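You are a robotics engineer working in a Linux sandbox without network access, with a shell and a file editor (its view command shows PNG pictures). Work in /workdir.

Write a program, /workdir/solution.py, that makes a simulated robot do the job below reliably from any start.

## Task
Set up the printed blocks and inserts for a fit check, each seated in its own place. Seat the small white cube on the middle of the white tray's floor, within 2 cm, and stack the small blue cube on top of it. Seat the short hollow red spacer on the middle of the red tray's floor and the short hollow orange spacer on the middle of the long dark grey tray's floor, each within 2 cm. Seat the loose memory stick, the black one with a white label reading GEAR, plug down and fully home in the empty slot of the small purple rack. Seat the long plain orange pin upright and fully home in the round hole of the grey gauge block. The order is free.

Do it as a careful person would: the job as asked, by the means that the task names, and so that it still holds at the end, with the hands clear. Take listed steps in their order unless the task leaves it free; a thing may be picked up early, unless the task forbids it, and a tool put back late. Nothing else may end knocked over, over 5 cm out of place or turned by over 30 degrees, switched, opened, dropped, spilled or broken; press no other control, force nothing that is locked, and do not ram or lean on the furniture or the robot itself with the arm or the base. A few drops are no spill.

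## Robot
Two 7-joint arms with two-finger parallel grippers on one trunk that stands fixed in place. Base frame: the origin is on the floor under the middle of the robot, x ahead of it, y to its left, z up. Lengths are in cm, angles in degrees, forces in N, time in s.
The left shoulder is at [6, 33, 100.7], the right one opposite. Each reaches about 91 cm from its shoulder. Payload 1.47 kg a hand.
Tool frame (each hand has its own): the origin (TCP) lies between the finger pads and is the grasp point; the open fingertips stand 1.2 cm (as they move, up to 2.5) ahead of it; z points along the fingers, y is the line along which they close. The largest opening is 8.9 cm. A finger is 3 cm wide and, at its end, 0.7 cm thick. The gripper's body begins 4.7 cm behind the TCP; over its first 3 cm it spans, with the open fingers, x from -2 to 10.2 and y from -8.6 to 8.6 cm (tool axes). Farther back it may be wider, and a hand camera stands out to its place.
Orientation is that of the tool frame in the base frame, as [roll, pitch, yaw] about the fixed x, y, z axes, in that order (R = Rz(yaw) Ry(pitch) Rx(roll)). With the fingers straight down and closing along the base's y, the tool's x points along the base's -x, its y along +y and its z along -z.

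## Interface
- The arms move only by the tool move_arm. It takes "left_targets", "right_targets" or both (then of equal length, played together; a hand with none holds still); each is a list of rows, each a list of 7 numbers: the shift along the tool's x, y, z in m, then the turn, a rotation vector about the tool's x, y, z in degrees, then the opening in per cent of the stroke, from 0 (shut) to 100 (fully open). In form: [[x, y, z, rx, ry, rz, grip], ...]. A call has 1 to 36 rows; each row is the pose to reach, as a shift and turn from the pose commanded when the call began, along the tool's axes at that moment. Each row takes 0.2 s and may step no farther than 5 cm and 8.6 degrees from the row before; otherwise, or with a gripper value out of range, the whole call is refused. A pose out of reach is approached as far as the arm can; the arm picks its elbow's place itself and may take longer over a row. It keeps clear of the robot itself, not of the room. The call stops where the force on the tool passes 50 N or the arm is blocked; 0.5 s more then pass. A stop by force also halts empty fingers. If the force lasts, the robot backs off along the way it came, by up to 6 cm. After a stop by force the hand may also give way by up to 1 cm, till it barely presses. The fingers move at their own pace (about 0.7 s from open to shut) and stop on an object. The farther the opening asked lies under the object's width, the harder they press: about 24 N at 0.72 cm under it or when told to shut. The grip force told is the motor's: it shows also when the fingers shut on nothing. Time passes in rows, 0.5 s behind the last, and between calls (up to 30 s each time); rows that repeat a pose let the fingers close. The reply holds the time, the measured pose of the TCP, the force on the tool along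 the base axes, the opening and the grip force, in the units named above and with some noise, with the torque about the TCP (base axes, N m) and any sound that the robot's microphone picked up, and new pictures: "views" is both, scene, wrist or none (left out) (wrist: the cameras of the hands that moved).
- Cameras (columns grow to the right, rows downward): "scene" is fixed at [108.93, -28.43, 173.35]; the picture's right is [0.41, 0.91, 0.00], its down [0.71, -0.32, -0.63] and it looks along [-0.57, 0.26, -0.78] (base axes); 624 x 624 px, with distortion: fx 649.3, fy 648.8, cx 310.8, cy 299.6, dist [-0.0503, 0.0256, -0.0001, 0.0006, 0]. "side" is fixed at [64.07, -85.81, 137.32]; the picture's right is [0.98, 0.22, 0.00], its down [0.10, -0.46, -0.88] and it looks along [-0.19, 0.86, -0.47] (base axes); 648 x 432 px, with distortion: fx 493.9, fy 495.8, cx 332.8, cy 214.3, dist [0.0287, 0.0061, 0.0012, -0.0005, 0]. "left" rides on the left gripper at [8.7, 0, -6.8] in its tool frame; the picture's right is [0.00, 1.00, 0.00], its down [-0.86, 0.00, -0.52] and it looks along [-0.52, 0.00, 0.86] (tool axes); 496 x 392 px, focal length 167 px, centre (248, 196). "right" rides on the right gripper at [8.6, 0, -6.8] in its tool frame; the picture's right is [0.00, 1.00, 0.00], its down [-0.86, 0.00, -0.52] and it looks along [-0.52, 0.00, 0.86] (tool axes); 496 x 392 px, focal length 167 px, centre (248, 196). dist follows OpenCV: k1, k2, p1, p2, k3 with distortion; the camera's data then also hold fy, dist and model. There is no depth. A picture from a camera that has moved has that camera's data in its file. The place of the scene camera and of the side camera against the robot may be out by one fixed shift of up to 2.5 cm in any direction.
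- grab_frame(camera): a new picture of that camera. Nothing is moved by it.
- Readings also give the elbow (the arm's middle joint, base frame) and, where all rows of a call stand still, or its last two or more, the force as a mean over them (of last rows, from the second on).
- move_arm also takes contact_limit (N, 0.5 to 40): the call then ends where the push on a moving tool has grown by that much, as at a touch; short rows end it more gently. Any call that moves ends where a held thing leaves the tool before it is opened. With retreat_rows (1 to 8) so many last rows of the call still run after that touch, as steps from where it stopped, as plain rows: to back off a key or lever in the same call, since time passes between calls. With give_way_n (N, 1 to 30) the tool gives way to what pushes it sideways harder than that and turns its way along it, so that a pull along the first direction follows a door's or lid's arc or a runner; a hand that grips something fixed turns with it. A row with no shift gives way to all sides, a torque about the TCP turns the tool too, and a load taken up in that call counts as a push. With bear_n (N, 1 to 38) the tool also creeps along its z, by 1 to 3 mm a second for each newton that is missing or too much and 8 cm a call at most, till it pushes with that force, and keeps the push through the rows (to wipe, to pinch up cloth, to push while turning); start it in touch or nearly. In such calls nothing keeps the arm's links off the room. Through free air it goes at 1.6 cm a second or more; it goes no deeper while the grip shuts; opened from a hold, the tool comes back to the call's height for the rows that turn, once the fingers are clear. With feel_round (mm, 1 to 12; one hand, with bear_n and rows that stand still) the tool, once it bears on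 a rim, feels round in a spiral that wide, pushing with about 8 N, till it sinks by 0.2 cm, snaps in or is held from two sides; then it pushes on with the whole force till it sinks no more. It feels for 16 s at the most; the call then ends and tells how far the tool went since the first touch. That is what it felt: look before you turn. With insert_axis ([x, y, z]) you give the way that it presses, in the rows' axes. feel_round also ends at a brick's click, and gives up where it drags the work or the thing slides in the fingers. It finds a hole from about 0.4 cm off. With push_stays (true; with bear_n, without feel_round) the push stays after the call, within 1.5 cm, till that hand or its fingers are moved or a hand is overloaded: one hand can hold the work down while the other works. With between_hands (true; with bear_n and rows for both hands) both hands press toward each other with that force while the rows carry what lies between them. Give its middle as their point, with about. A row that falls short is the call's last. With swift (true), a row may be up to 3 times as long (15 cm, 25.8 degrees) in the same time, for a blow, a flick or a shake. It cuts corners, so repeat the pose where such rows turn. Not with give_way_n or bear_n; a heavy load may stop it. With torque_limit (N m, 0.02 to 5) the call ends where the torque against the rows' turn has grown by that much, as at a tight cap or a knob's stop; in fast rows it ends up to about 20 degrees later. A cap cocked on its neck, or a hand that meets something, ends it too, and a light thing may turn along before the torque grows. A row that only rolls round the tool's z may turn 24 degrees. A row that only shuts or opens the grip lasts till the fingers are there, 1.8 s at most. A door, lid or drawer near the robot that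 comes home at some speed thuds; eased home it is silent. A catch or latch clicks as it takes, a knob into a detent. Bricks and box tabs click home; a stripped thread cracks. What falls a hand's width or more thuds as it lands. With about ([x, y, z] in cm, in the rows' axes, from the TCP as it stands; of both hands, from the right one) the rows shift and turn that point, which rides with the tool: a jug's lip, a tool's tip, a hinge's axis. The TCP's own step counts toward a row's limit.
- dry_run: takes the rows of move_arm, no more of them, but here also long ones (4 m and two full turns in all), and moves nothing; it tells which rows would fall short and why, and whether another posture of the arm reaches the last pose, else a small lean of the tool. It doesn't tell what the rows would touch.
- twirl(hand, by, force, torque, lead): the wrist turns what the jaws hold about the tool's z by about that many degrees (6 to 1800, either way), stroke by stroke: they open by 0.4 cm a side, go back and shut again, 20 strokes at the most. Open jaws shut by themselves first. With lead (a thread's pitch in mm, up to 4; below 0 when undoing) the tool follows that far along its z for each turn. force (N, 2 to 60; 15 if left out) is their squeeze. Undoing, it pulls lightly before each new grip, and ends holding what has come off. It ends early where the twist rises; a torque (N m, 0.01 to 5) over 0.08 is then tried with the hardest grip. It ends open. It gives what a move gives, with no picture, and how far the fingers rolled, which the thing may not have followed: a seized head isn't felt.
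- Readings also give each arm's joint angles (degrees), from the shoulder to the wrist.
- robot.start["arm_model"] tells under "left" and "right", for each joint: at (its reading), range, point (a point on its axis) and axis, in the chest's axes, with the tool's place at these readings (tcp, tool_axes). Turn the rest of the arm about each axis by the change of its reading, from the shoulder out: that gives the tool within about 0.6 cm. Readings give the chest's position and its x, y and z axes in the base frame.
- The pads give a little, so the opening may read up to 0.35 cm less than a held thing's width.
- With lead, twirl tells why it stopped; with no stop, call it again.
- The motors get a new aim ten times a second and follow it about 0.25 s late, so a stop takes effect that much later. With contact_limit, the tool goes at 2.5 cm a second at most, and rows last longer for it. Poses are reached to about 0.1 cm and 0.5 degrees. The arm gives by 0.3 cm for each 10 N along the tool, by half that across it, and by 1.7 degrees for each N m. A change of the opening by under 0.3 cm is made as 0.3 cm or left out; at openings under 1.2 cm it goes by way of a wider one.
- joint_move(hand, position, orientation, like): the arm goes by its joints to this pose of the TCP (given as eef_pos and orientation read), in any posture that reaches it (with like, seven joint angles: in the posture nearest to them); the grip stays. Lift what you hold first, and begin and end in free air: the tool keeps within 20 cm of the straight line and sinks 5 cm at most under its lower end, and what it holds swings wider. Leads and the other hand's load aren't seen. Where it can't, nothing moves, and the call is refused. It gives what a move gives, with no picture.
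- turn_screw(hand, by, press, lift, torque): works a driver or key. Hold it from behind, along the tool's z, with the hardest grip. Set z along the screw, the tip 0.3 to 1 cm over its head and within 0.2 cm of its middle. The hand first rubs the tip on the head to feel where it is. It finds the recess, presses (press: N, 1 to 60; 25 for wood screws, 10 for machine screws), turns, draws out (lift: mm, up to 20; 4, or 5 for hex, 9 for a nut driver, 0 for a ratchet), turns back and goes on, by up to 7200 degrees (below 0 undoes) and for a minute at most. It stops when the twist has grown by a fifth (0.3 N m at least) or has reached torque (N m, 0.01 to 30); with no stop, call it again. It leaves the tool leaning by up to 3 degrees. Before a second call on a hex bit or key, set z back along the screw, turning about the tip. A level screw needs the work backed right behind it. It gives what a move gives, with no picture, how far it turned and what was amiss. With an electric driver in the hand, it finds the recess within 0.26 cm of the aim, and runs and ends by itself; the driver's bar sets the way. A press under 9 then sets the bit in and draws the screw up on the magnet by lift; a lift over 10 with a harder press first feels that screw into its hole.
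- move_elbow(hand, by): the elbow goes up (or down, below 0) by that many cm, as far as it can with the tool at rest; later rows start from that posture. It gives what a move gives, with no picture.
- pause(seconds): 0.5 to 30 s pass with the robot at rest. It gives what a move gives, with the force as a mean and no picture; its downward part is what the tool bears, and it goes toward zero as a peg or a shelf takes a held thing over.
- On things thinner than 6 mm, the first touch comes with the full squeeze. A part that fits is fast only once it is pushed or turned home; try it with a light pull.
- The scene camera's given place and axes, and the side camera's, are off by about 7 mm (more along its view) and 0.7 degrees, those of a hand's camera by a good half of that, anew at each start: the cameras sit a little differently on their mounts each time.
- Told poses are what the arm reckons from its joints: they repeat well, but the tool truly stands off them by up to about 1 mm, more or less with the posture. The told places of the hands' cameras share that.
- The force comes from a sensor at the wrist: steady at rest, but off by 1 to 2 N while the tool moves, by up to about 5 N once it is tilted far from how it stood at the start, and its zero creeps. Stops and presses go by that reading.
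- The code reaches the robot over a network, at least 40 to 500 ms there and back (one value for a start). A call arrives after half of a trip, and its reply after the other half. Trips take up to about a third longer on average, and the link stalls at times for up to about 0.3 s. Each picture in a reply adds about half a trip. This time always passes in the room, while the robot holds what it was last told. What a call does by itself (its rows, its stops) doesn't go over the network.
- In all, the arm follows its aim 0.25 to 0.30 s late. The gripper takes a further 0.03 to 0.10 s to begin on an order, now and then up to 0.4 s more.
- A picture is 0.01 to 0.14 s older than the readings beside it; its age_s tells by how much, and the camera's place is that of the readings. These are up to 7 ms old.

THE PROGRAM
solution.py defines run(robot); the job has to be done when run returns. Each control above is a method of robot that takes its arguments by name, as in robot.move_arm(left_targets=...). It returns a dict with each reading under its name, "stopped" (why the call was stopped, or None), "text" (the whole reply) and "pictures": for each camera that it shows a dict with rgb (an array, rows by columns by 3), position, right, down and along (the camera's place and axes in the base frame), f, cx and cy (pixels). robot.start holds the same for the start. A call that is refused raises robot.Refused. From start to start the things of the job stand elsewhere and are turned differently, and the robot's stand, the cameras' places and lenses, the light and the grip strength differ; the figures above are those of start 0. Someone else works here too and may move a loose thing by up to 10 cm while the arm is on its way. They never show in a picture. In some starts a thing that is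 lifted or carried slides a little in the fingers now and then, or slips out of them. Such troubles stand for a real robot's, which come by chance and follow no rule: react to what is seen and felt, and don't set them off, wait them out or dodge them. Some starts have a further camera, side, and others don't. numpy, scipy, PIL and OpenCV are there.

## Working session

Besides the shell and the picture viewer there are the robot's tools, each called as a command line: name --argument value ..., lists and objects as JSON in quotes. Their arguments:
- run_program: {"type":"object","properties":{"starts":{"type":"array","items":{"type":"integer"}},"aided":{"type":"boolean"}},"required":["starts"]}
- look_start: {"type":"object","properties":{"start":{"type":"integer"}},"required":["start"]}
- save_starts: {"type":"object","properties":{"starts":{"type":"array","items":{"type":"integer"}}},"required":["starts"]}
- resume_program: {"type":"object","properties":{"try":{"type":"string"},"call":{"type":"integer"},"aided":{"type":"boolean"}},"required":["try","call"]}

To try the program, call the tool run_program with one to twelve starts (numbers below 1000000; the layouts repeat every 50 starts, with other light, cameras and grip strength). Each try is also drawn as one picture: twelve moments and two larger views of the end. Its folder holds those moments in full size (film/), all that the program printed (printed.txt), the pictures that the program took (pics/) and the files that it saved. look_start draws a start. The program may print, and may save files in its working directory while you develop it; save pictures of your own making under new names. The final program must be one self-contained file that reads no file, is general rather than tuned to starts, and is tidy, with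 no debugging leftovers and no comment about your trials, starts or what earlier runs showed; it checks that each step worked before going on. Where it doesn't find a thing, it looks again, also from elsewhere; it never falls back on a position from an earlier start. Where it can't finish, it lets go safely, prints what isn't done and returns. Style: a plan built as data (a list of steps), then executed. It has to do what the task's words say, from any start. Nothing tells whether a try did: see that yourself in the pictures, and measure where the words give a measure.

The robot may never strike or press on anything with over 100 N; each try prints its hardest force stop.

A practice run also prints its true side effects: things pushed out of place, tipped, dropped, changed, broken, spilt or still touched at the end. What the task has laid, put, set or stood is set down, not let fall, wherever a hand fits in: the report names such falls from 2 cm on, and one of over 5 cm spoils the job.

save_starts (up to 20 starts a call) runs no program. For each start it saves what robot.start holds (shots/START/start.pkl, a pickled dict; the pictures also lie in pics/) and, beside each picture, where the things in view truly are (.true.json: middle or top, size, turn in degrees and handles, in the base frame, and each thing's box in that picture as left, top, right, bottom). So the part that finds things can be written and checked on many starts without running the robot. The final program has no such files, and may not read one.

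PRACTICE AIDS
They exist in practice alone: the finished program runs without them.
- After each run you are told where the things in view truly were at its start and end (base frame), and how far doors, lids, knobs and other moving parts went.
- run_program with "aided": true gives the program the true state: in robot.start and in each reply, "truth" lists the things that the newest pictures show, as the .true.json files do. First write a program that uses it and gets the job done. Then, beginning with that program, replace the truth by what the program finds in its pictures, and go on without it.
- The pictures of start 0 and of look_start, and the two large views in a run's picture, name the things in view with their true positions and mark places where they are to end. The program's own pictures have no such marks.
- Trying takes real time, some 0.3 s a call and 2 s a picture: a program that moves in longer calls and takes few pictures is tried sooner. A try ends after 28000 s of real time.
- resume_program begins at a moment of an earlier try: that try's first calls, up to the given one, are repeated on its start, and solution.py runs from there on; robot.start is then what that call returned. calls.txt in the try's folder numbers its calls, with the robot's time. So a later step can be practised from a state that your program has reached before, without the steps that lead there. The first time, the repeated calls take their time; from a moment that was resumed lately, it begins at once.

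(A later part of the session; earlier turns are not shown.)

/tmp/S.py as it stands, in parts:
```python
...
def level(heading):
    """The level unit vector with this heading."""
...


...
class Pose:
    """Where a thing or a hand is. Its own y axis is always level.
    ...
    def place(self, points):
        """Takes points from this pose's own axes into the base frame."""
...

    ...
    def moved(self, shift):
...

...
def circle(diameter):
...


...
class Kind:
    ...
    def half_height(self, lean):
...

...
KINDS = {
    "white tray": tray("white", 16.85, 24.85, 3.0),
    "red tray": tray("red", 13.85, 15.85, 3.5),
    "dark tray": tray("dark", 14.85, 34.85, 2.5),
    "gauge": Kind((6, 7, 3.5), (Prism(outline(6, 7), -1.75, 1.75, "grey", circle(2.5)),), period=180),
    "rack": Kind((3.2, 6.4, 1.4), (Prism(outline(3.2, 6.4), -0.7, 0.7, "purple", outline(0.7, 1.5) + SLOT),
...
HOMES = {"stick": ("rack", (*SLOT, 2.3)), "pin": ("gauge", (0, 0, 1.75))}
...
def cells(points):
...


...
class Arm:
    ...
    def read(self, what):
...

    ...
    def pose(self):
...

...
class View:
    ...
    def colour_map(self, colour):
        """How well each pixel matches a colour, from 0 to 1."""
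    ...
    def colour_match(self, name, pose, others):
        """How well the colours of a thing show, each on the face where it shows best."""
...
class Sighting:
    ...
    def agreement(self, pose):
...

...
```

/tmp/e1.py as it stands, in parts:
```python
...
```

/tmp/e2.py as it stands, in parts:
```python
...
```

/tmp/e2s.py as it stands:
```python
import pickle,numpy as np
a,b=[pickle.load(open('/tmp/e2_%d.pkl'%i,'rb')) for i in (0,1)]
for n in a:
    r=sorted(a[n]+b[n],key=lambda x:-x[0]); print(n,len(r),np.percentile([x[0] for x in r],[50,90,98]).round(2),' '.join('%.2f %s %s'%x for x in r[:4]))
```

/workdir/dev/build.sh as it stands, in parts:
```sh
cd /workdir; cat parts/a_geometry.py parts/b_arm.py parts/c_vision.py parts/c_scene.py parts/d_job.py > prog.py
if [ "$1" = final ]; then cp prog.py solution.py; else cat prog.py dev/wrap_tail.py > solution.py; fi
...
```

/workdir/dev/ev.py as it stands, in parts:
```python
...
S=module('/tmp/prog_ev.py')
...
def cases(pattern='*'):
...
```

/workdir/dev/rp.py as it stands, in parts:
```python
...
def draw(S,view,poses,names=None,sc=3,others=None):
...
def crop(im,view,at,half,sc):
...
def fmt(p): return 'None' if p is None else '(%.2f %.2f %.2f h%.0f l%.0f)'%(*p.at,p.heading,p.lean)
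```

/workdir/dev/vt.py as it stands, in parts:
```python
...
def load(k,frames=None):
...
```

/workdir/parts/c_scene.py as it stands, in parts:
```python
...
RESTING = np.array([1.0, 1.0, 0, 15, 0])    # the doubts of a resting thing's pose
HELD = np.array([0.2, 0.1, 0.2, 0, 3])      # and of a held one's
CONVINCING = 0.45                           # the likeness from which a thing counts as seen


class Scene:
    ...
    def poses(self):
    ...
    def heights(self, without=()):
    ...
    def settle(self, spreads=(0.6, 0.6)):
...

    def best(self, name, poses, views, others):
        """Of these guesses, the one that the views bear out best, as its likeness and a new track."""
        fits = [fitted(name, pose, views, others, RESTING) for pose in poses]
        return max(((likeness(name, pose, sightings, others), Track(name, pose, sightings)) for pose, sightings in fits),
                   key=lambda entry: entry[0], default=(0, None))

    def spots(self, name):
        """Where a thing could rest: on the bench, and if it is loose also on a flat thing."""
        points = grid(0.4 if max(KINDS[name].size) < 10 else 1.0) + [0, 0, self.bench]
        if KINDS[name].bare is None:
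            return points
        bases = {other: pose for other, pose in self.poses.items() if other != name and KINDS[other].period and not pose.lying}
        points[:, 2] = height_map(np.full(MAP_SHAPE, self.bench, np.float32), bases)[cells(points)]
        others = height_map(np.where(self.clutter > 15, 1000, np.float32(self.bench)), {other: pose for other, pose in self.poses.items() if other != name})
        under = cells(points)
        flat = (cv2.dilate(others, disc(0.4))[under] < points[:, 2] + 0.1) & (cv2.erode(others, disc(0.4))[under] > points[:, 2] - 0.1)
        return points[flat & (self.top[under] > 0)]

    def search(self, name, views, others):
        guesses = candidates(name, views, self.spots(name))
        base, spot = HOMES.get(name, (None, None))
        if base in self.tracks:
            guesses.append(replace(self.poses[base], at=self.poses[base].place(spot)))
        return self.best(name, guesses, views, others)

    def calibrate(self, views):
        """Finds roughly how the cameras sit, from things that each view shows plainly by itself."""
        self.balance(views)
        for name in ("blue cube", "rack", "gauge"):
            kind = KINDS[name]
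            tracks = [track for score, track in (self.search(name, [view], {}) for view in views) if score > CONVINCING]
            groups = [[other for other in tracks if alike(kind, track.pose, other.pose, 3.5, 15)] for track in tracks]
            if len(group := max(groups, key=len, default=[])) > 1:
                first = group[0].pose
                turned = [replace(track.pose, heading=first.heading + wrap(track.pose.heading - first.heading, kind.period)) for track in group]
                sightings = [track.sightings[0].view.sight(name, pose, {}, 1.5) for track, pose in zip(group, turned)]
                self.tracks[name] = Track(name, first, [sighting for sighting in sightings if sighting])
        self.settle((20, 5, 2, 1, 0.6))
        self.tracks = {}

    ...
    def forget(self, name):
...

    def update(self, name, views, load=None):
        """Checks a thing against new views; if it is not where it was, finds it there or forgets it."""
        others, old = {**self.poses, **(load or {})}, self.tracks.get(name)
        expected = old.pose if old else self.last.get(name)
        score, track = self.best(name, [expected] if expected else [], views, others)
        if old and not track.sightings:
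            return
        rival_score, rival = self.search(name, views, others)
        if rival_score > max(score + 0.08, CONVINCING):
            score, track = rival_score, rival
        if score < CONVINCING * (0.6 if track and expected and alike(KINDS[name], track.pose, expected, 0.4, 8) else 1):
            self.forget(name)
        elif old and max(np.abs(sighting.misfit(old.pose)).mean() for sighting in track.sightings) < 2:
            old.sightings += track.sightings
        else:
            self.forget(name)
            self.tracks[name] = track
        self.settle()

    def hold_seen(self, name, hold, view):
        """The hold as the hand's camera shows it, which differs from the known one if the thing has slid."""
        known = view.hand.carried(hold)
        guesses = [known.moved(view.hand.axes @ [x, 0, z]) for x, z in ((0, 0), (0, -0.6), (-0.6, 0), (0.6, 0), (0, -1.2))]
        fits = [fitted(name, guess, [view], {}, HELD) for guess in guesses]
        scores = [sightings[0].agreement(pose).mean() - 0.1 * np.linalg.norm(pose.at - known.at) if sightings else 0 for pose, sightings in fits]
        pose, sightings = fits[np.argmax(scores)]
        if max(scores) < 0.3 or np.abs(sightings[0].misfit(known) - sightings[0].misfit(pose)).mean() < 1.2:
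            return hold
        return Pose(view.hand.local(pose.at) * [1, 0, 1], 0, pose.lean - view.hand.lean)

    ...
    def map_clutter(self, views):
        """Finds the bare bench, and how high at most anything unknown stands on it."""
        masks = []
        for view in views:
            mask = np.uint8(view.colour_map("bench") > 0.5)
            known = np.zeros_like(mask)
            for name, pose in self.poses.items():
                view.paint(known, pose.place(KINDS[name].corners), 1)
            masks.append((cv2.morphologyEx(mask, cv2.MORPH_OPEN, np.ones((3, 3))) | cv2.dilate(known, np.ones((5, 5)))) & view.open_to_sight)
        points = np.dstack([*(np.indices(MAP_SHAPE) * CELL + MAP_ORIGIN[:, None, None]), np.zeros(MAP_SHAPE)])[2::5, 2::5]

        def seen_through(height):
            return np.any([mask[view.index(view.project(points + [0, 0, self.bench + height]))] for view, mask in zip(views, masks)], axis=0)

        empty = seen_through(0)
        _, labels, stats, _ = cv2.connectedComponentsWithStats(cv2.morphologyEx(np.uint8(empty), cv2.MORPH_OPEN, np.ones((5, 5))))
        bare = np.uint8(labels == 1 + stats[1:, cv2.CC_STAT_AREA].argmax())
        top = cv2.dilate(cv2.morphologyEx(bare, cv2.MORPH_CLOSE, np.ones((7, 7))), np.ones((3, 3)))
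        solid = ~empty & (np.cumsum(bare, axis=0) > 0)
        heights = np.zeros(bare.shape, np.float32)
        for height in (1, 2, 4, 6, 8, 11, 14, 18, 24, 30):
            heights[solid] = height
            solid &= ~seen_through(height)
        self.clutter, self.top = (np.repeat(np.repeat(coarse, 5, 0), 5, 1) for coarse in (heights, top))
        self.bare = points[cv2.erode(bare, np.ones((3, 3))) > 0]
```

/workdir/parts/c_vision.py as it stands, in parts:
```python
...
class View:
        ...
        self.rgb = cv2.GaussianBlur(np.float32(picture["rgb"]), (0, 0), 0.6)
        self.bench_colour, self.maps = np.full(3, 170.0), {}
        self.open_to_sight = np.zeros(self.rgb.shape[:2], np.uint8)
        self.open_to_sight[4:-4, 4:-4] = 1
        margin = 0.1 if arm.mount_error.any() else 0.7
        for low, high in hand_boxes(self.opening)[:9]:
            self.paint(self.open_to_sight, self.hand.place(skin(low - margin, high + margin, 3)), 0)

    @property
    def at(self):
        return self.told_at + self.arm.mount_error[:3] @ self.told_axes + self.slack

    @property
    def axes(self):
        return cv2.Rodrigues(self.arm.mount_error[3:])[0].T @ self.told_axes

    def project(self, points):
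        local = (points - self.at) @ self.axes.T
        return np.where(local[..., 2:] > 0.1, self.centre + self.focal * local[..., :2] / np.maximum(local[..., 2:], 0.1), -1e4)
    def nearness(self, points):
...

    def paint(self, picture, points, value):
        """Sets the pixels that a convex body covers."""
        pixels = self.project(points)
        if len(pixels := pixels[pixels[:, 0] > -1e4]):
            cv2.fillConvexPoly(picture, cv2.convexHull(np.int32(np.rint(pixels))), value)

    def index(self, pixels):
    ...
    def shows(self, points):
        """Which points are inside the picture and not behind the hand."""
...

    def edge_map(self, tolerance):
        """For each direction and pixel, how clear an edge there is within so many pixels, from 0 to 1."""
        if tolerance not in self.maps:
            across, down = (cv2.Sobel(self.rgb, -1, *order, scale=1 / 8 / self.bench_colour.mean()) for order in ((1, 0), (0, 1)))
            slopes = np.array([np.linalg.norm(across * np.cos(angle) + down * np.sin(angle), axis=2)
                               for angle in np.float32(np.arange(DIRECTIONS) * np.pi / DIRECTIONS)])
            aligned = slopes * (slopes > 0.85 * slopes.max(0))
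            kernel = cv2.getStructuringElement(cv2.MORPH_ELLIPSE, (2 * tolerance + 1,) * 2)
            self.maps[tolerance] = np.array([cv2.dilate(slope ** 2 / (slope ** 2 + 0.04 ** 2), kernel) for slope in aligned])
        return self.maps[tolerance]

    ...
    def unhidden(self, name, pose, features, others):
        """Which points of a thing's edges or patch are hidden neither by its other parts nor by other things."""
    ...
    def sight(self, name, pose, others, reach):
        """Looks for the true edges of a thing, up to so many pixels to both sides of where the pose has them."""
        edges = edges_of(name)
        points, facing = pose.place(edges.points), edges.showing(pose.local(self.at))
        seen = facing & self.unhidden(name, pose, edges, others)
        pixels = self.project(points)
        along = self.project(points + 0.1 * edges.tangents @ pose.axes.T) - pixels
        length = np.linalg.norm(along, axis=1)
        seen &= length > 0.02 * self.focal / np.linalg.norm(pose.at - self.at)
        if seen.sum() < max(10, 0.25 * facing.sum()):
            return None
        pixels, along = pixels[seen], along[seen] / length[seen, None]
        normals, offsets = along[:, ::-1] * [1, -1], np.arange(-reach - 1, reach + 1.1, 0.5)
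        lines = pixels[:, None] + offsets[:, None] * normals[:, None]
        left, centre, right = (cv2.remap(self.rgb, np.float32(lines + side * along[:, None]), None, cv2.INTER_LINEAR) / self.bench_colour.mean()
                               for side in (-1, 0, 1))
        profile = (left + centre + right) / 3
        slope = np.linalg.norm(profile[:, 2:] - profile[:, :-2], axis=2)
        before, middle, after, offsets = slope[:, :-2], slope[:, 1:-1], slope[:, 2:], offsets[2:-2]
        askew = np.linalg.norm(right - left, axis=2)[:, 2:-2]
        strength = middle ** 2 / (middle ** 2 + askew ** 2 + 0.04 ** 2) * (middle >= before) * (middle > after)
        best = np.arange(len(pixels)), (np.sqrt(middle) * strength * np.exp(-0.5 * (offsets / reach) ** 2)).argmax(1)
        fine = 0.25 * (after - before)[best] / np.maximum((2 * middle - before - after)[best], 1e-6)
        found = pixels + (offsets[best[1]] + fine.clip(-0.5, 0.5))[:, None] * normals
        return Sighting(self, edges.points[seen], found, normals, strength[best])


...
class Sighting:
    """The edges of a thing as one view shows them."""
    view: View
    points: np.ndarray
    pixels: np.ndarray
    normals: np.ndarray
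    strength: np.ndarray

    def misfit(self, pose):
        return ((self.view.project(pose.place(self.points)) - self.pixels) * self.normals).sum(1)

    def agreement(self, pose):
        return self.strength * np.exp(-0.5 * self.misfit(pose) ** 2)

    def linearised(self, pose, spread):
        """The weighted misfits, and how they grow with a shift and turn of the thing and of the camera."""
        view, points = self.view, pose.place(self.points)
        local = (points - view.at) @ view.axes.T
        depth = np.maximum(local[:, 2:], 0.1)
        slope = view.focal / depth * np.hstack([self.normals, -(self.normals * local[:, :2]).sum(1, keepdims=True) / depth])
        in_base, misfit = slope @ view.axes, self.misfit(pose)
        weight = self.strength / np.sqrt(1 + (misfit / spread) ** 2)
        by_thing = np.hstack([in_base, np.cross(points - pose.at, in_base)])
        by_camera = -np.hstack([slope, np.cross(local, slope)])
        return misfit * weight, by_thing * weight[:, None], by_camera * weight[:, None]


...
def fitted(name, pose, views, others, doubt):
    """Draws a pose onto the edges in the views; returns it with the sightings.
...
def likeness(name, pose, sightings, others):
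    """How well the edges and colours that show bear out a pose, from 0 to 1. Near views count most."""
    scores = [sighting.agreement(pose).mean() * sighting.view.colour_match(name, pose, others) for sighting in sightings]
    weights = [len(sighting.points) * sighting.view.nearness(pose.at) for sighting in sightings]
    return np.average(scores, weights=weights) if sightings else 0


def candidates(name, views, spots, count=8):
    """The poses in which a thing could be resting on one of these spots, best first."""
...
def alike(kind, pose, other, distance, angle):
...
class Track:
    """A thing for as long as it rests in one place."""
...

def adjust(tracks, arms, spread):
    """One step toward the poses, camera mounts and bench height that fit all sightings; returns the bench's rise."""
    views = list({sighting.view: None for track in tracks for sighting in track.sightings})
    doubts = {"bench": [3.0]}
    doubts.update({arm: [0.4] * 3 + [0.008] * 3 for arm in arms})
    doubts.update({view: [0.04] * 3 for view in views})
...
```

View /workdir/g.png

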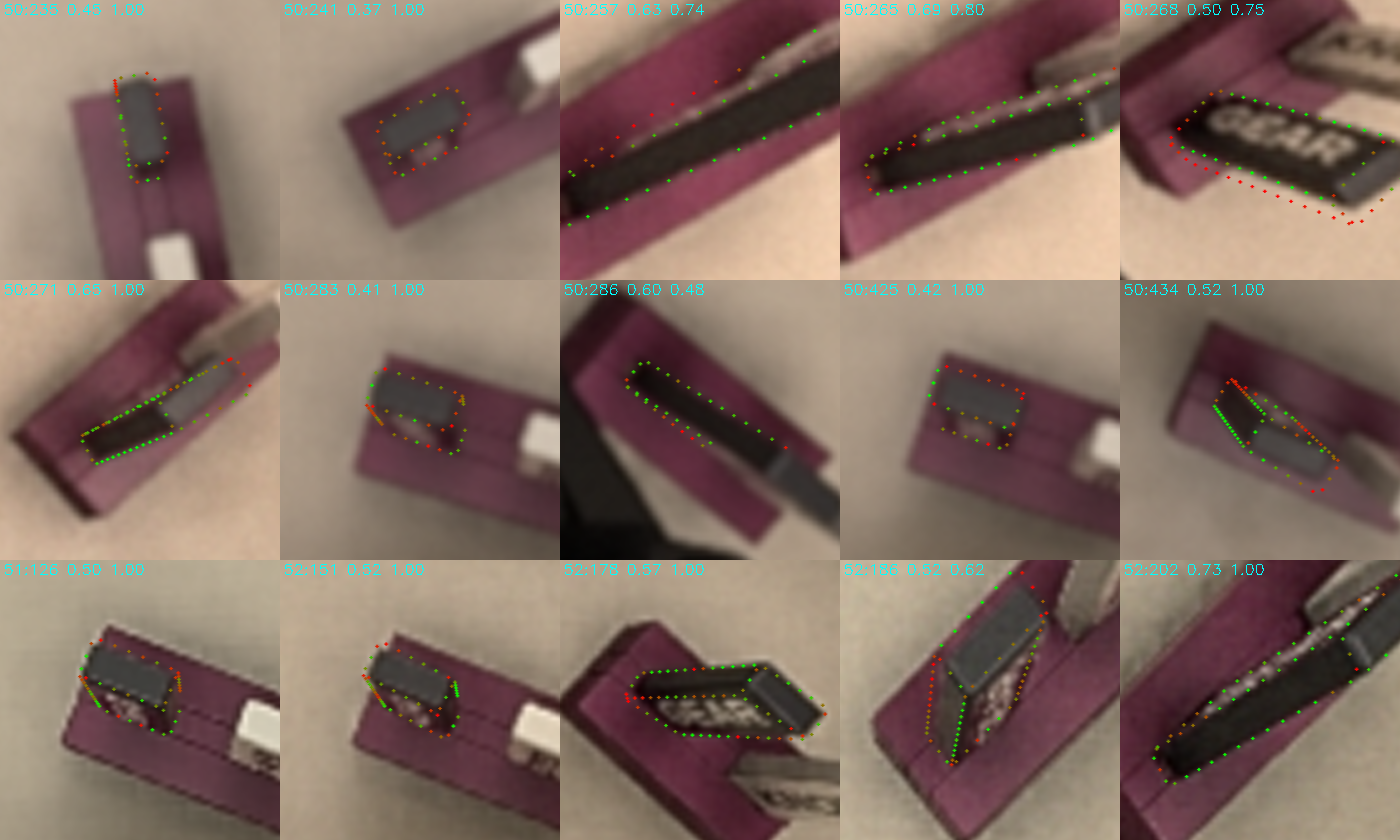

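```bash
cd /workdir; python3 - <<'EOF'
p='parts/c_vision.py'; s=open(p).read()
s=s.replace('''        strength = middle ** 2 / (middle ** 2 + askew ** 2 + 0.04 ** 2) * (middle >= before) * (middle > after)
''','''        faint = 0.015 + 0.025 * profile[:, 2:-2].mean(2).clip(0, 1)
        strength = middle ** 2 / (middle ** 2 + askew ** 2 + faint ** 2) * (middle >= before) * (middle > after)
''')
a=s.index('\n    @property\n    def sure'); b=s.index('\n\ndef adjust')
s=s[:a]+s[b:]
s=s.replace("weights = [len(sighting.points) * sighting.view.nearness(pose.at) for sighting in sightings]","weights = [len(sighting.points) * min(sighting.view.nearness(pose.at), 0.7) for sighting in sightings]")
s=s.replace('''    def paint(self''','''    def overlooks(self, points):
        """Which points it shows from close above."""
        sights = self.at - points
        return self.shows(points) & (np.linalg.norm(sights, axis=-1) < np.minimum(40, 2 * sights[..., 2]))

    def paint(self''')
open(p,'w').write(s)
p='parts/c_scene.py'; s=open(p).read()
s=s.replace('''CONVINCING = 0.45                           # the likeness from which a thing counts as seen
''','''# The likeness that a thing needs where it is expected, anywhere in several views, and nearby in a single view.
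PLAUSIBLE, CONVINCING, PLAIN = 0.2, 0.45, 0.62
''')
a=s.index("    def search(self"); b=s.index("    def calibrate")
s=s[:a]+'''    def search(self, name, views, others, where=None):
        """The best pose of a thing in the views, on all its possible spots or on those that a test lets through."""
        spots, (base, home) = self.spots(name), HOMES.get(name, (None, None))
        homes = [replace(self.poses[base], at=self.poses[base].place(home))] if base in self.tracks else []
        if where:
            spots, homes = spots[where(spots)], [pose for pose in homes if where(pose.at)]
        return self.best(name, candidates(name, views, spots) + homes, views, others)

'''+s[b:]
a=s.index("    def update(self"); b=s.index("    def hold_seen")
s=s[:a]+'''    def check(self, name, view, load):
        """Checks a thing against a new view, and forgets it unless it is where it was expected or plainly nearby."""
        others, old = {**self.poses, **load}, self.tracks.get(name)
        expected = old.pose if old else self.last[name]
        if old and not view.sight(name, expected, others, 1.5):
            return
        score, track = self.best(name, [expected], [view], others)
        needed = PLAUSIBLE if alike(KINDS[name], track.pose, expected, 0.5, 20) else CONVINCING
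        rival_score, rival = self.search(name, [view], others, lambda spots: np.linalg.norm(spots - expected.at, axis=-1) < 12)
        if rival_score > max(score + 0.08, PLAIN):
            score, track = rival_score, rival
        if score < needed:
            self.forget(name)
        elif old and alike(KINDS[name], track.pose, old.pose, 1, 20) and np.abs(track.sightings[0].misfit(old.pose)).mean() < 2:
            old.sightings += track.sightings
        else:
            self.forget(name)
            self.tracks[name] = track
        self.settle()

    def find(self, name, views, load):
        """Looks for a lost thing wherever the last view and one of the others both overlook the bench."""
        *earlier, newest = views
        earlier = sorted(earlier, key=lambda view: np.linalg.norm(view.at - newest.at))[:3]
        score, track = self.search(name, [newest, *earlier], {**self.poses, **load},
                                   lambda spots: newest.overlooks(spots) & np.any([view.overlooks(spots) for view in earlier], axis=0))
        if score > CONVINCING and len(track.sightings) > 1:
            self.tracks[name] = track
            self.settle()

'''+s[b:]
open(p,'w').write(s)
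EOF
python3 /tmp/e1.py | cut -c1-110
cat > /tmp/e4.py <<'EOF'
import sys; sys.path.insert(0,'/workdir/dev')
from ev import *
from collections import Counter
rng=np.random.default_rng(int(sys.argv[1])); C=Counter(); prev=None
for i,(sc,v,P,held) in enumerate(cases()):
    if i%2!=int(sys.argv[1]): continue
    sc.settle=lambda *a:None; load={n:P[n] for n in held}
    for n,p in P.items():
        if n in held or not v.overlooks(p.at) or np.linalg.norm(v.at-p.at)>28: continue
        keep=sc.tracks[n]; K=S.KINDS[n]
        if not v.sight(n,p,P,1.5): continue
        sc.check(n,v,load); r='ok' if n in sc.tracks and S.alike(K,sc.poses[n],p,0.5,20) else 'lost' if n not in sc.tracks else 'WRONG'
        C[n,'same',r]+=1
        if r!='ok': print('same',v.tag,n,r,fmt(p),fmt(sc.poses.get(n)))
        if (K.bare and p.at[2]<sc.bench+K.half_height(p.lean)+0.5) or (not K.bare and rng.random()<0.4):
            q=S.Pose(p.at+rng.uniform(1,10)*S.level(rng.uniform(0,360)),p.heading+rng.normal()*10*(rng.random()<0.5),p.lean)
            sc.tracks[n]=S.Track(n,q,[])
            if v.sight(n,q,P,1.5):
                sc.check(n,v,load); r='ok' if n in sc.tracks and S.alike(K,sc.poses[n],p,0.5,20) else 'lost' if n not in sc.tracks else 'WRONG'
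                C[n,'moved',r]+=1
                if r=='WRONG': print('moved',v.tag,n,r,fmt(p),fmt(q),fmt(sc.poses.get(n)))
        sc.tracks[n]=keep
pickle.dump(C,open('/tmp/e4_%s.pkl'%sys.argv[1],'wb'))
EOF
cat > /tmp/e4s.py <<'EOF'
import pickle
C=sum([pickle.load(open('/tmp/e4_%d.pkl'%i,'rb')) for i in (0,1)],__import__('collections').Counter())
for n in sorted({k[0] for k in C}): print('%-14s'%n,*['%s %d/%d/%d'%(m,C[n,m,'ok'],C[n,m,'lost'],C[n,m,'WRONG']) for m in('same','moved')])
EOF
time (python3 /tmp/e4.py 0 & python3 /tmp/e4.py 1; wait); python3 /tmp/e4s.py
```

```text
white cube     n= 81 score [0.35 0.4  0.64] edge [0.5  0.54 0.67] col [0.7 0.7 1. ] 53:98(0.46,0.70) 54:164(0.
blue cube      n= 75 score [0.5  0.66 0.73] edge [0.65 0.66 0.74] col [0.71 1.   1.  ] 54:29(0.77,0.57) 50:166
pin            n= 67 score [0.74 0.77 0.83] edge [0.74 0.77 0.83] col [1. 1. 1.] 52:178(0.73,1.00) 50:207(0.74
gauge          n= 76 score [0.03 0.54 0.69] edge [0.59 0.63 0.71] col [0.03 0.85 1.  ] 50:271(0.75,0.00) 55:20
rack           n= 84 score [0.48 0.6  0.74] edge [0.66 0.7  0.77] col [0.65 0.82 1.  ] 55:141(0.77,0.52) 50:43
stick lying    n= 40 score [0.52 0.6  0.73] edge [0.53 0.63 0.73] col [0.89 0.96 1.  ] 50:47(0.48,0.92) 50:0(0
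dark tray      n= 22 score [0.54 0.68 0.87] edge [0.69 0.72 0.9 ] col [0.71 0.8  1.  ] 6:12(0.71,0.70) 50:200(
red spacer     n= 47 score [0.72 0.76 0.82] edge [0.72 0.76 0.82] col [1. 1. 1.] 50:153(0.70,1.00) 50:232(0.72
orange spacer  n= 42 score [0.7  0.76 0.84] edge [0.73 0.78 0.84] col [0.94 1.   1.  ] 55:0(0.84,0.73) 55:15(0
white tray     n= 86 score [0.56 0.77 0.87] edge [0.66 0.84 0.9 ] col [0.73 0.86 1.  ] 52:96(0.68,0.74) 6:116(
red tray       n= 61 score [0.72 0.81 0.87] edge [0.79 0.81 0.87] col [1. 1. 1.] 52:175(0.91,0.68) 54:75(0.70,
stick          n= 27 score [0.3  0.39 0.55] edge [0.46 0.47 0.59] col [0.49 0.74 1.  ] 52:186(0.57,0.50) 50:28
same 50:271 gauge lost (50.00 2.90 91.73 h0 l0) None
moved 50:271 white tray WRONG (68.00 -8.50 91.48 h0 l0) (72.44 -7.94 91.48 h-7 l0) (68.04 -9.22 91.48 h-0 l0)
moved 51:122 white tray WRONG (68.40 0.70 91.38 h-14 l0) (65.21 0.82 91.38 h-11 l0) (68.19 0.09 91.38 h166 l0)
moved 52:29 white tray WRONG (68.00 -3.50 91.54 h0 l0) (63.38 -1.65 91.54 h-1 l0) (68.04 -4.23 91.54 h-0 l0)
moved 52:55 white tray WRONG (68.00 -3.50 91.54 h0 l0) (64.61 -7.56 91.54 h0 l0) (68.03 -2.80 91.54 h-0 l0)
moved 52:91 red tray WRONG (61.50 -26.70 91.79 h-19 l0) (63.03 -19.46 91.79 h-19 l0) (60.86 -26.47 91.79 h161 l0)
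same 52:205 stick WRONG (50.00 -13.40 93.04 h179 l0) (47.83 -16.87 90.44 h303 l90)
moved 52:205 stick WRONG (50.00 -13.40 93.04 h179 l0) (54.17 -8.87 93.04 h179 l0) (47.83 -16.87 90.44 h303 l90)
moved 53:54 white tray WRONG (73.00 -3.50 91.51 h0 l0) (68.78 -2.31 91.51 h3 l0) (73.02 -2.82 91.51 h0 l0)
moved 53:66 red tray WRONG (75.00 -28.50 91.76 h-9 l0) (74.72 -27.36 91.76 h-16 l0) (74.72 -27.36 91.76 h-16 l0)
moved 54:65 white tray WRONG (68.00 -8.50 91.52 h0 l0) (69.52 -7.80 91.52 h0 l0) (67.96 -7.74 91.52 h0 l0)
same 55:20 gauge lost (45.00 3.00 91.67 h0 l0) None
moved 55:74 red tray WRONG (65.10 -32.60 91.67 h259 l0) (70.12 -27.05 91.67 h252 l0) (65.78 -32.75 91.67 h79 l0)
moved 50:279 dark tray WRONG (48.90 35.30 91.23 h-50 l0) (50.01 34.10 91.23 h-51 l0) (46.17 32.89 91.23 h130 l0)
moved 50:434 stick WRONG (50.00 -18.40 92.98 h180 l0) (45.25 -15.89 92.98 h180 l0) (34.00 -18.09 90.38 h92 l90)
moved 52:49 white tray WRONG (68.00 -3.50 91.54 h0 l0) (69.64 -3.31 91.54 h8 l0) (68.04 -4.20 91.54 h-0 l0)
moved 52:59 red tray WRONG (61.50 -26.70 91.79 h-19 l0) (56.71 -32.78 91.79 h-25 l0) (62.19 -26.95 91.79 h161 l0)
moved 52:84 red tray WRONG (61.50 -26.70 91.79 h-19 l0) (66.46 -18.59 91.79 h-19 l0) (62.19 -26.95 91.79 h161 l0)
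moved 52:112 dark tray WRONG (50.50 44.50 91.29 h33 l0) (49.59 54.37 91.29 h37 l0) (50.01 44.12 91.29 h33 l0)
moved 54:35 white tray WRONG (68.00 -8.50 91.52 h0 l0) (66.35 -8.86 91.52 h0 l0) (67.99 -9.20 91.52 h0 l0)
moved 54:49 white tray WRONG (68.00 -8.50 91.52 h0 l0) (67.40 -5.55 91.52 h-9 l0) (68.00 -7.74 91.52 h0 l0)
moved 54:157 white tray WRONG (68.00 -8.50 91.52 h0 l0) (69.12 -11.53 91.52 h0 l0) (67.98 -9.21 91.52 h0 l0)
moved 54:168 dark tray WRONG (48.60 31.50 91.27 h172 l0) (43.23 32.44 91.27 h177 l0) (48.81 33.04 91.27 h172 l0)
moved 55:15 white tray WRONG (57.40 -11.00 91.42 h0 l0) (58.97 -10.72 91.42 h-7 l0) (56.70 -11.01 91.42 h-0 l0)
moved 55:67 red tray WRONG (65.10 -32.60 91.67 h259 l0) (62.20 -31.73 91.67 h259 l0) (65.77 -32.70 91.67 h79 l0)
blue cube      same 52/0/0 moved 36/3/0
dark tray      same 19/0/0 moved 0/4/3
gauge          same 59/2/0 moved 16/6/0
orange spacer  same 35/0/0 moved 31/1/0
pin            same 54/0/0 moved 38/3/0
rack           same 45/0/0 moved 16/6/0
red spacer     same 27/0/0 moved 27/0/0
red tray       same 32/0/0 moved 5/0/6
stick          same 61/0/1 moved 5/14/2
white cube     same 49/0/0 moved 30/13/0
white tray     same 43/0/0 moved 0/4/11
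real	0m46.088s
user	1m27.827s
sys	0m1.065s
```

```bash
cd /workdir; cat > /tmp/e5.py <<'EOF'
import sys; sys.path.insert(0,'/workdir/dev')
from ev import *
W={'52:205':S.Pose(np.array([47.83,-16.87,90.44]),303,90),'50:434':S.Pose(np.array([34.0,-18.09,90.38]),92,90),'51:59':S.Pose(np.array([34.17,-32.8,90.28]),270,90),'53:58':S.Pose(np.array([55.55,-14.19,91.81]),91,90)}
t=[]
for sc,v,P,held in cases('009*'):
    if v.tag in W:
        q=W[v.tag]; n='stick'; sg=v.sight(n,q,P,1.5)
        im=crop(draw(S,v,{**P,n:q},[n],sc=4),v,q.at,170,4); cv2.putText(im,'%s %.2f %.2f n%d'%(v.tag,sg.agreement(q).mean(),v.colour_match(n,q,P),len(sg.points)),(3,14),0,0.5,(255,255,0),1); t.append(im)
cv2.imwrite('g.png',np.hstack(t))
EOF
python3 /tmp/e5.py
```

```text
(no output)
```

View /workdir/g.png

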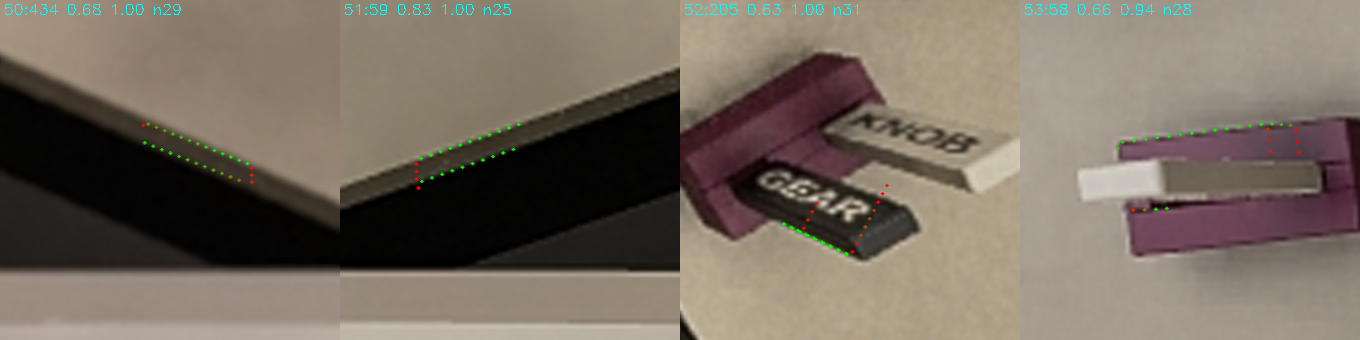

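```bash
cd /workdir; python3 - <<'EOF'
p='parts/c_vision.py'; s=open(p).read()
s=s.replace('''        seen = facing & self.unhidden(name, pose, edges, others)
''','''        seen = facing & self.unhidden(name, pose, edges, others)
        share = seen.sum() / facing.sum()
''')
s=s.replace("if seen.sum() < max(10, 0.25 * facing.sum()):","if seen.sum() < 10 or share < 0.25:")
s=s.replace("found, normals, strength[best])","found, normals, strength[best], share)")
s=s.replace("    strength: np.ndarray\n","    strength: np.ndarray\n    share: float                    # how much of the thing is not hidden\n")
open(p,'w').write(s)
p='parts/c_scene.py'; s=open(p).read()
a=s.index("    def best(self"); b=s.index("    def spots")
s=s[:a]+'''    def best(self, name, poses, views, others):
        """Of these guesses, the one that the views bear out best, as its likeness and a new track.

        One that is largely hidden counts for less, as it takes little to mistake something else for it.
        """
        def scored(guess):
            pose, sightings = fitted(name, guess, views, others, RESTING)
            share = max((sighting.share for sighting in sightings), default=0)
            return likeness(name, pose, sightings, others) * min(1, share / 0.8), Track(name, pose, sightings)

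        if not poses:
            return 0, None
        _, track = first = max(map(scored, poses), key=lambda entry: entry[0])
        nudged = [track.pose.moved(0.7 * level(track.pose.heading + turn)) for turn in range(0, 360, 90)]
        return max([first, *map(scored, nudged)], key=lambda entry: entry[0])

'''+s[b:]
s=s.replace('''        score, track = self.best(name, [expected], [view], others)
''','''        track = Track(name, *fitted(name, expected, [view], others, RESTING))
        score = likeness(name, track.pose, track.sightings, others)
''')
s=s.replace('''        if score < needed:
''','''        elif rival_score > max(score + 0.08, CONVINCING):
            score = 0
        if score < needed:
''') if 0 else s
open(p,'w').write(s)
EOF
(python3 /tmp/e4.py 0 & python3 /tmp/e4.py 1; wait); python3 /tmp/e4s.py; (python3 /tmp/e2.py 0 & python3 /tmp/e2.py 1; wait); python3 /tmp/e2s.py
```

```text
same 50:271 gauge lost (50.00 2.90 91.73 h0 l0) None
moved 53:66 red tray WRONG (75.00 -28.50 91.76 h-9 l0) (74.72 -27.36 91.76 h-16 l0) (73.67 -28.29 91.76 h171 l0)
moved 54:105 dark tray WRONG (48.60 31.50 91.27 h172 l0) (44.62 35.83 91.27 h172 l0) (48.21 28.83 91.27 h172 l0)
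same 55:20 gauge lost (45.00 3.00 91.67 h0 l0) None
moved 50:279 dark tray WRONG (48.90 35.30 91.23 h-50 l0) (50.01 34.10 91.23 h-51 l0) (46.73 33.37 91.23 h130 l0)
same 51:54 white cube lost (68.40 0.60 91.28 h-44 l0) None
moved 54:168 dark tray WRONG (48.60 31.50 91.27 h172 l0) (43.23 32.44 91.27 h177 l0) (48.68 32.21 91.27 h172 l0)
blue cube      same 52/0/0 moved 36/3/0
dark tray      same 19/0/0 moved 1/3/3
gauge          same 59/2/0 moved 15/7/0
orange spacer  same 35/0/0 moved 31/1/0
pin            same 54/0/0 moved 37/4/0
rack           same 45/0/0 moved 16/6/0
red spacer     same 27/0/0 moved 27/0/0
red tray       same 32/0/0 moved 9/0/1
stick          same 62/0/0 moved 1/21/0
white cube     same 50/1/0 moved 30/15/0
white tray     same 43/0/0 moved 11/3/0
stick 197 [0.35 0.44 0.49] 0.53 54:164 (86.33 -35.99 90.42 h350 l90) 0.51 6:4 (39.34 -27.93 90.39 h87 l90) 0.50 54:8 (48.89 -21.76 91.82 h270 l90) 0.50 55:67 (82.33 -35.96 90.32 h-7 l90)
white cube 198 [0.31 0.47 0.6 ] 0.64 52:69 (72.65 -52.06 91.04 h32 l0) 0.63 53:73 (76.53 -50.39 91.01 h82 l0) 0.62 51:76 (72.03 -50.39 90.88 h86 l0) 0.62 52:141 (71.86 -52.30 91.04 h27 l0)
red spacer 197 [0.23 0.42 0.53] 0.59 53:58 (68.28 -34.45 94.71 h81 l90) 0.57 55:54 (57.71 -34.64 91.47 h169 l90) 0.56 50:4 (58.92 -36.38 94.68 h48 l90) 0.55 52:15 (66.87 -21.40 91.59 h71 l90)
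orange spacer 197 [0.11 0.49 0.64] 0.67 52:69 (73.63 -49.85 91.24 h32 l90) 0.67 52:76 (75.12 -41.33 91.24 h114 l90) 0.65 53:66 (73.59 -50.80 91.21 h173 l90) 0.64 54:164 (72.21 -57.60 91.22 h16 l90)
pin 199 [0.16 0.44 0.5 ] 0.57 52:76 (80.48 -36.72 91.24 h128 l90) 0.56 53:73 (73.15 -52.33 91.21 h160 l90) 0.54 6:110 (84.52 -48.37 91.19 h79 l90) 0.52 52:141 (71.98 -47.64 93.04 h0 l0)
blue cube 198 [0.   0.   0.14] 0.15 54:35 (84.95 0.97 91.02 h72 l0) 0.14 51:28 (86.21 -1.15 90.88 h33 l0) 0.14 55:54 (82.72 -7.82 90.92 h43 l0) 0.14 55:35 (82.47 -7.58 90.92 h41 l0)
```

```bash
cd /workdir; python3 - <<'EOF'
import sys; sys.path.insert(0,'/workdir/dev')
from ev import *
t=[]
for f in ('009_start52','009_start53'):
    D=pickle.load(open(f'dev/set/{f}.pkl','rb'))
    h=cv2.applyColorMap(np.uint8(np.clip(D['clutter']*8,0,255)),cv2.COLORMAP_JET); h[...,1]|=D['top']*60
    for x,y in [(72.65,-52.06),(76.5,-50.4),(75.1,-41.3),(80.5,-36.7),(73.6,-50)]:
        i,j=S.cells(np.array([x,y,0])); cv2.circle(h,(int(j),int(i)),4,(255,255,255),1); print(f,x,y,D['clutter'][i,j],D['top'][i,j])
    t.append(h[::-1,::-1])
cv2.imwrite('g.png',np.hstack(t))
EOF
```

```text
009_start52 72.65 -52.06 0.0 1
009_start52 76.5 -50.4 0.0 0
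009_start52 75.1 -41.3 0.0 1
009_start52 80.5 -36.7 0.0 1
009_start52 73.6 -50 0.0 1
009_start53 72.65 -52.06 0.0 1
009_start53 76.5 -50.4 0.0 1
009_start53 75.1 -41.3 30.0 1
009_start53 80.5 -36.7 0.0 1
009_start53 73.6 -50 0.0 1
```

View /workdir/g.png

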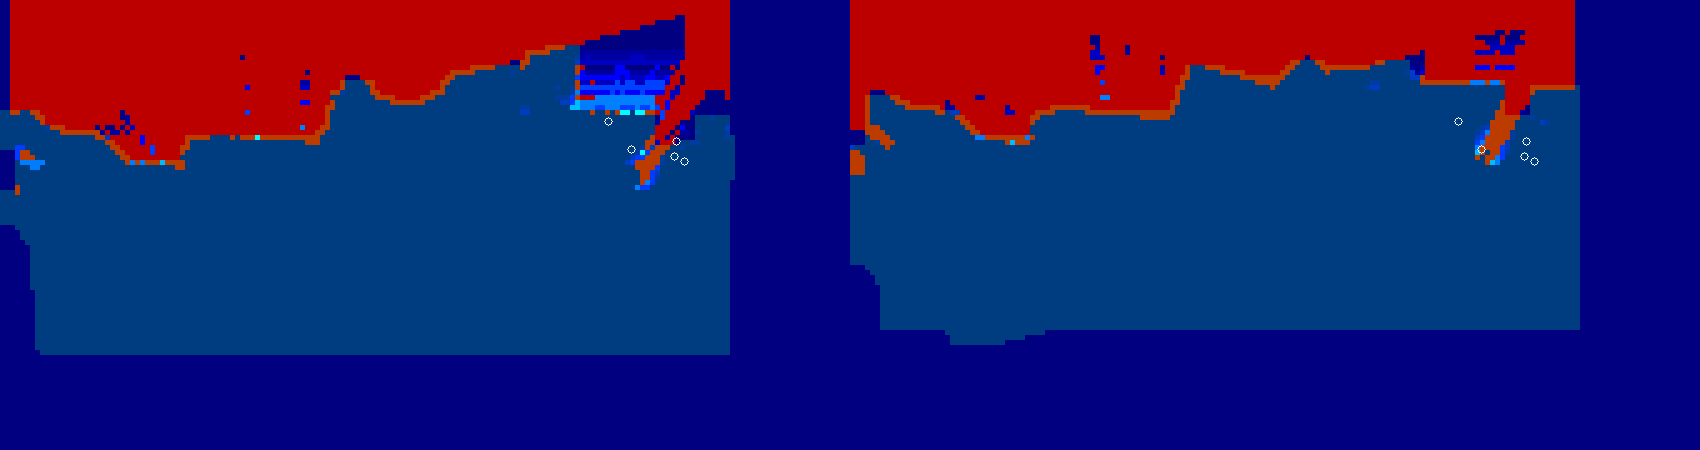

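```bash
cd /workdir; cat > /tmp/e6.py <<'EOF'
import sys; sys.path.insert(0,'/workdir/dev')
from ev import *
rows=[]
for st in ('start53','start52','start6'):
  t=[]
  for k,(sc,v,P,held) in enumerate(cases('*'+st)):
    if k>7: break
    at=np.array([72,-50,97.])
    if not v.shows(at[None])[0]: continue
    im=cv2.resize(np.ascontiguousarray(v.raw[:,:,::-1]),None,fx=2,fy=2); m=cv2.resize(v.colour_map('bench'),None,fx=2,fy=2)>0.5
    im2=im.copy(); im2[m]=im2[m]*[0.5,1,0.5]
    c=np.vstack([crop(i,v,at,110,2) for i in (im,im2)]); cv2.putText(c,v.tag,(3,14),0,0.5,(255,255,0),1); t.append(c)
  rows+=t
rows=rows[:14]; rows+=[rows[0]*0]*(-len(rows)%7)
cv2.imwrite('g.png',np.vstack([np.hstack(rows[i:i+7]) for i in range(0,len(rows),7)]))
EOF
python3 /tmp/e6.py
```

```text
(no output)
```

View /workdir/g.png

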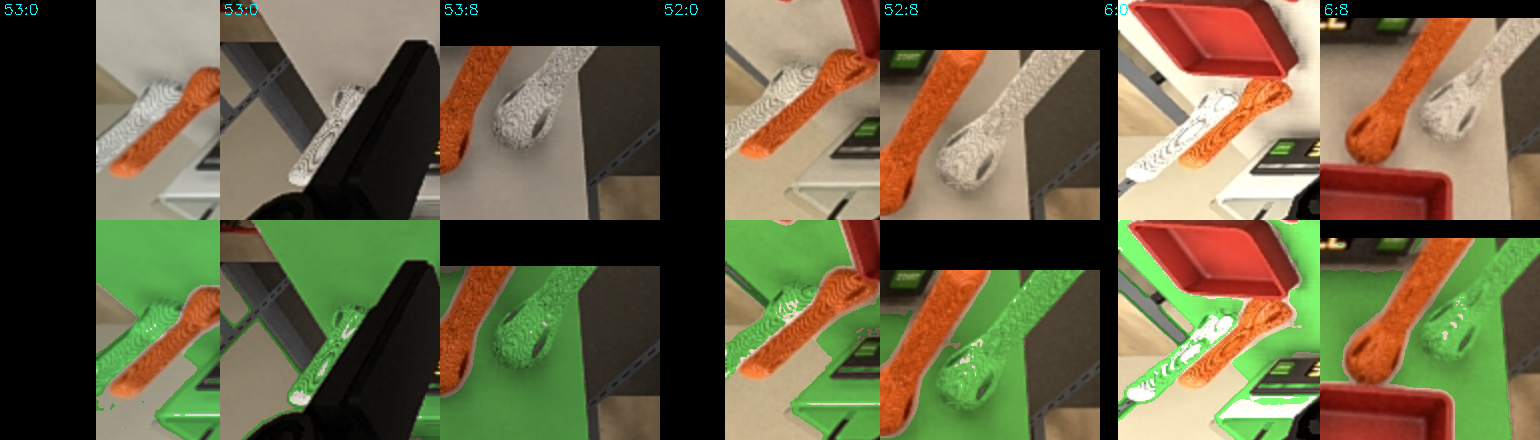

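```bash
cd /workdir; python3 - <<'EOF'
p='parts/c_vision.py'; s=open(p).read()
s=s.replace('''    def edge_map(self''','''    def bench_map(self):
        """Which pixels have the bench's colour and are as smooth as it is."""
        plain, grey = self.colour_map("bench") > 0.5, self.rgb.mean(2) / np.float32(self.bench_colour.mean())
        roughness = cv2.GaussianBlur(np.hypot(*(cv2.Sobel(grey, -1, *order, scale=1 / 8) for order in ((1, 0), (0, 1)))), (0, 0), 1.2)
        smooth = roughness < 0.012 + 2 * np.median(roughness[plain])
        return cv2.dilate(cv2.morphologyEx(np.uint8(plain & smooth), cv2.MORPH_OPEN, np.ones((5, 5))), np.ones((5, 5))) & plain

    def edge_map(self''')
open(p,'w').write(s)
p='parts/c_scene.py'; s=open(p).read()
s=s.replace('''            mask = np.uint8(view.colour_map("bench") > 0.5)
            known = np.zeros_like(mask)
''','''            known = np.zeros_like(view.open_to_sight)
''').replace("(cv2.morphologyEx(mask, cv2.MORPH_OPEN, np.ones((3, 3))) | cv2.dilate(known, np.ones((5, 5))))","(view.bench_map() | cv2.dilate(known, np.ones((7, 7))))")
a=s.index("        track = Track(name, *fitted(name, expected"); b=s.index("        elif old and alike(KINDS[name], track.pose, old.pose")
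s=s[:a]+'''        track = Track(name, *fitted(name, expected, [view], others, RESTING))
        score = likeness(name, track.pose, track.sightings, others) * alike(KINDS[name], track.pose, expected, 0.5, 20)
        rival_score, rival = self.search(name, [view], others, lambda spots: np.linalg.norm(spots - expected.at, axis=-1) < 12)
        if rival_score > max(score + 0.08, PLAIN):
            score, track = rival_score, rival
        if score < PLAUSIBLE:
            self.forget(name)
'''+s[b:]
open(p,'w').write(s)
EOF
cat > /tmp/e7.py <<'EOF'
import sys,itertools; sys.path.insert(0,'/workdir/dev')
from ev import *
t=[]
for st in ('start50','start51','start52','start53','start54','start6'):
    C=list(itertools.islice(cases('*'+st),8)); sc=C[-1][0]; sc.map_clutter([c[1] for c in C])
    h=cv2.applyColorMap(np.uint8(np.clip((sc.heights()-sc.bench)*8,0,255)),cv2.COLORMAP_JET); h[...,1]|=sc.top*60
    t.append(cv2.resize(h[::-1,::-1][:380],None,fx=0.8,fy=0.8,interpolation=cv2.INTER_AREA))
cv2.imwrite('g.png',np.vstack([np.hstack(t[i:i+2]) for i in (0,2,4)]))
EOF
python3 /tmp/e7.py
```

```text
(no output)
```

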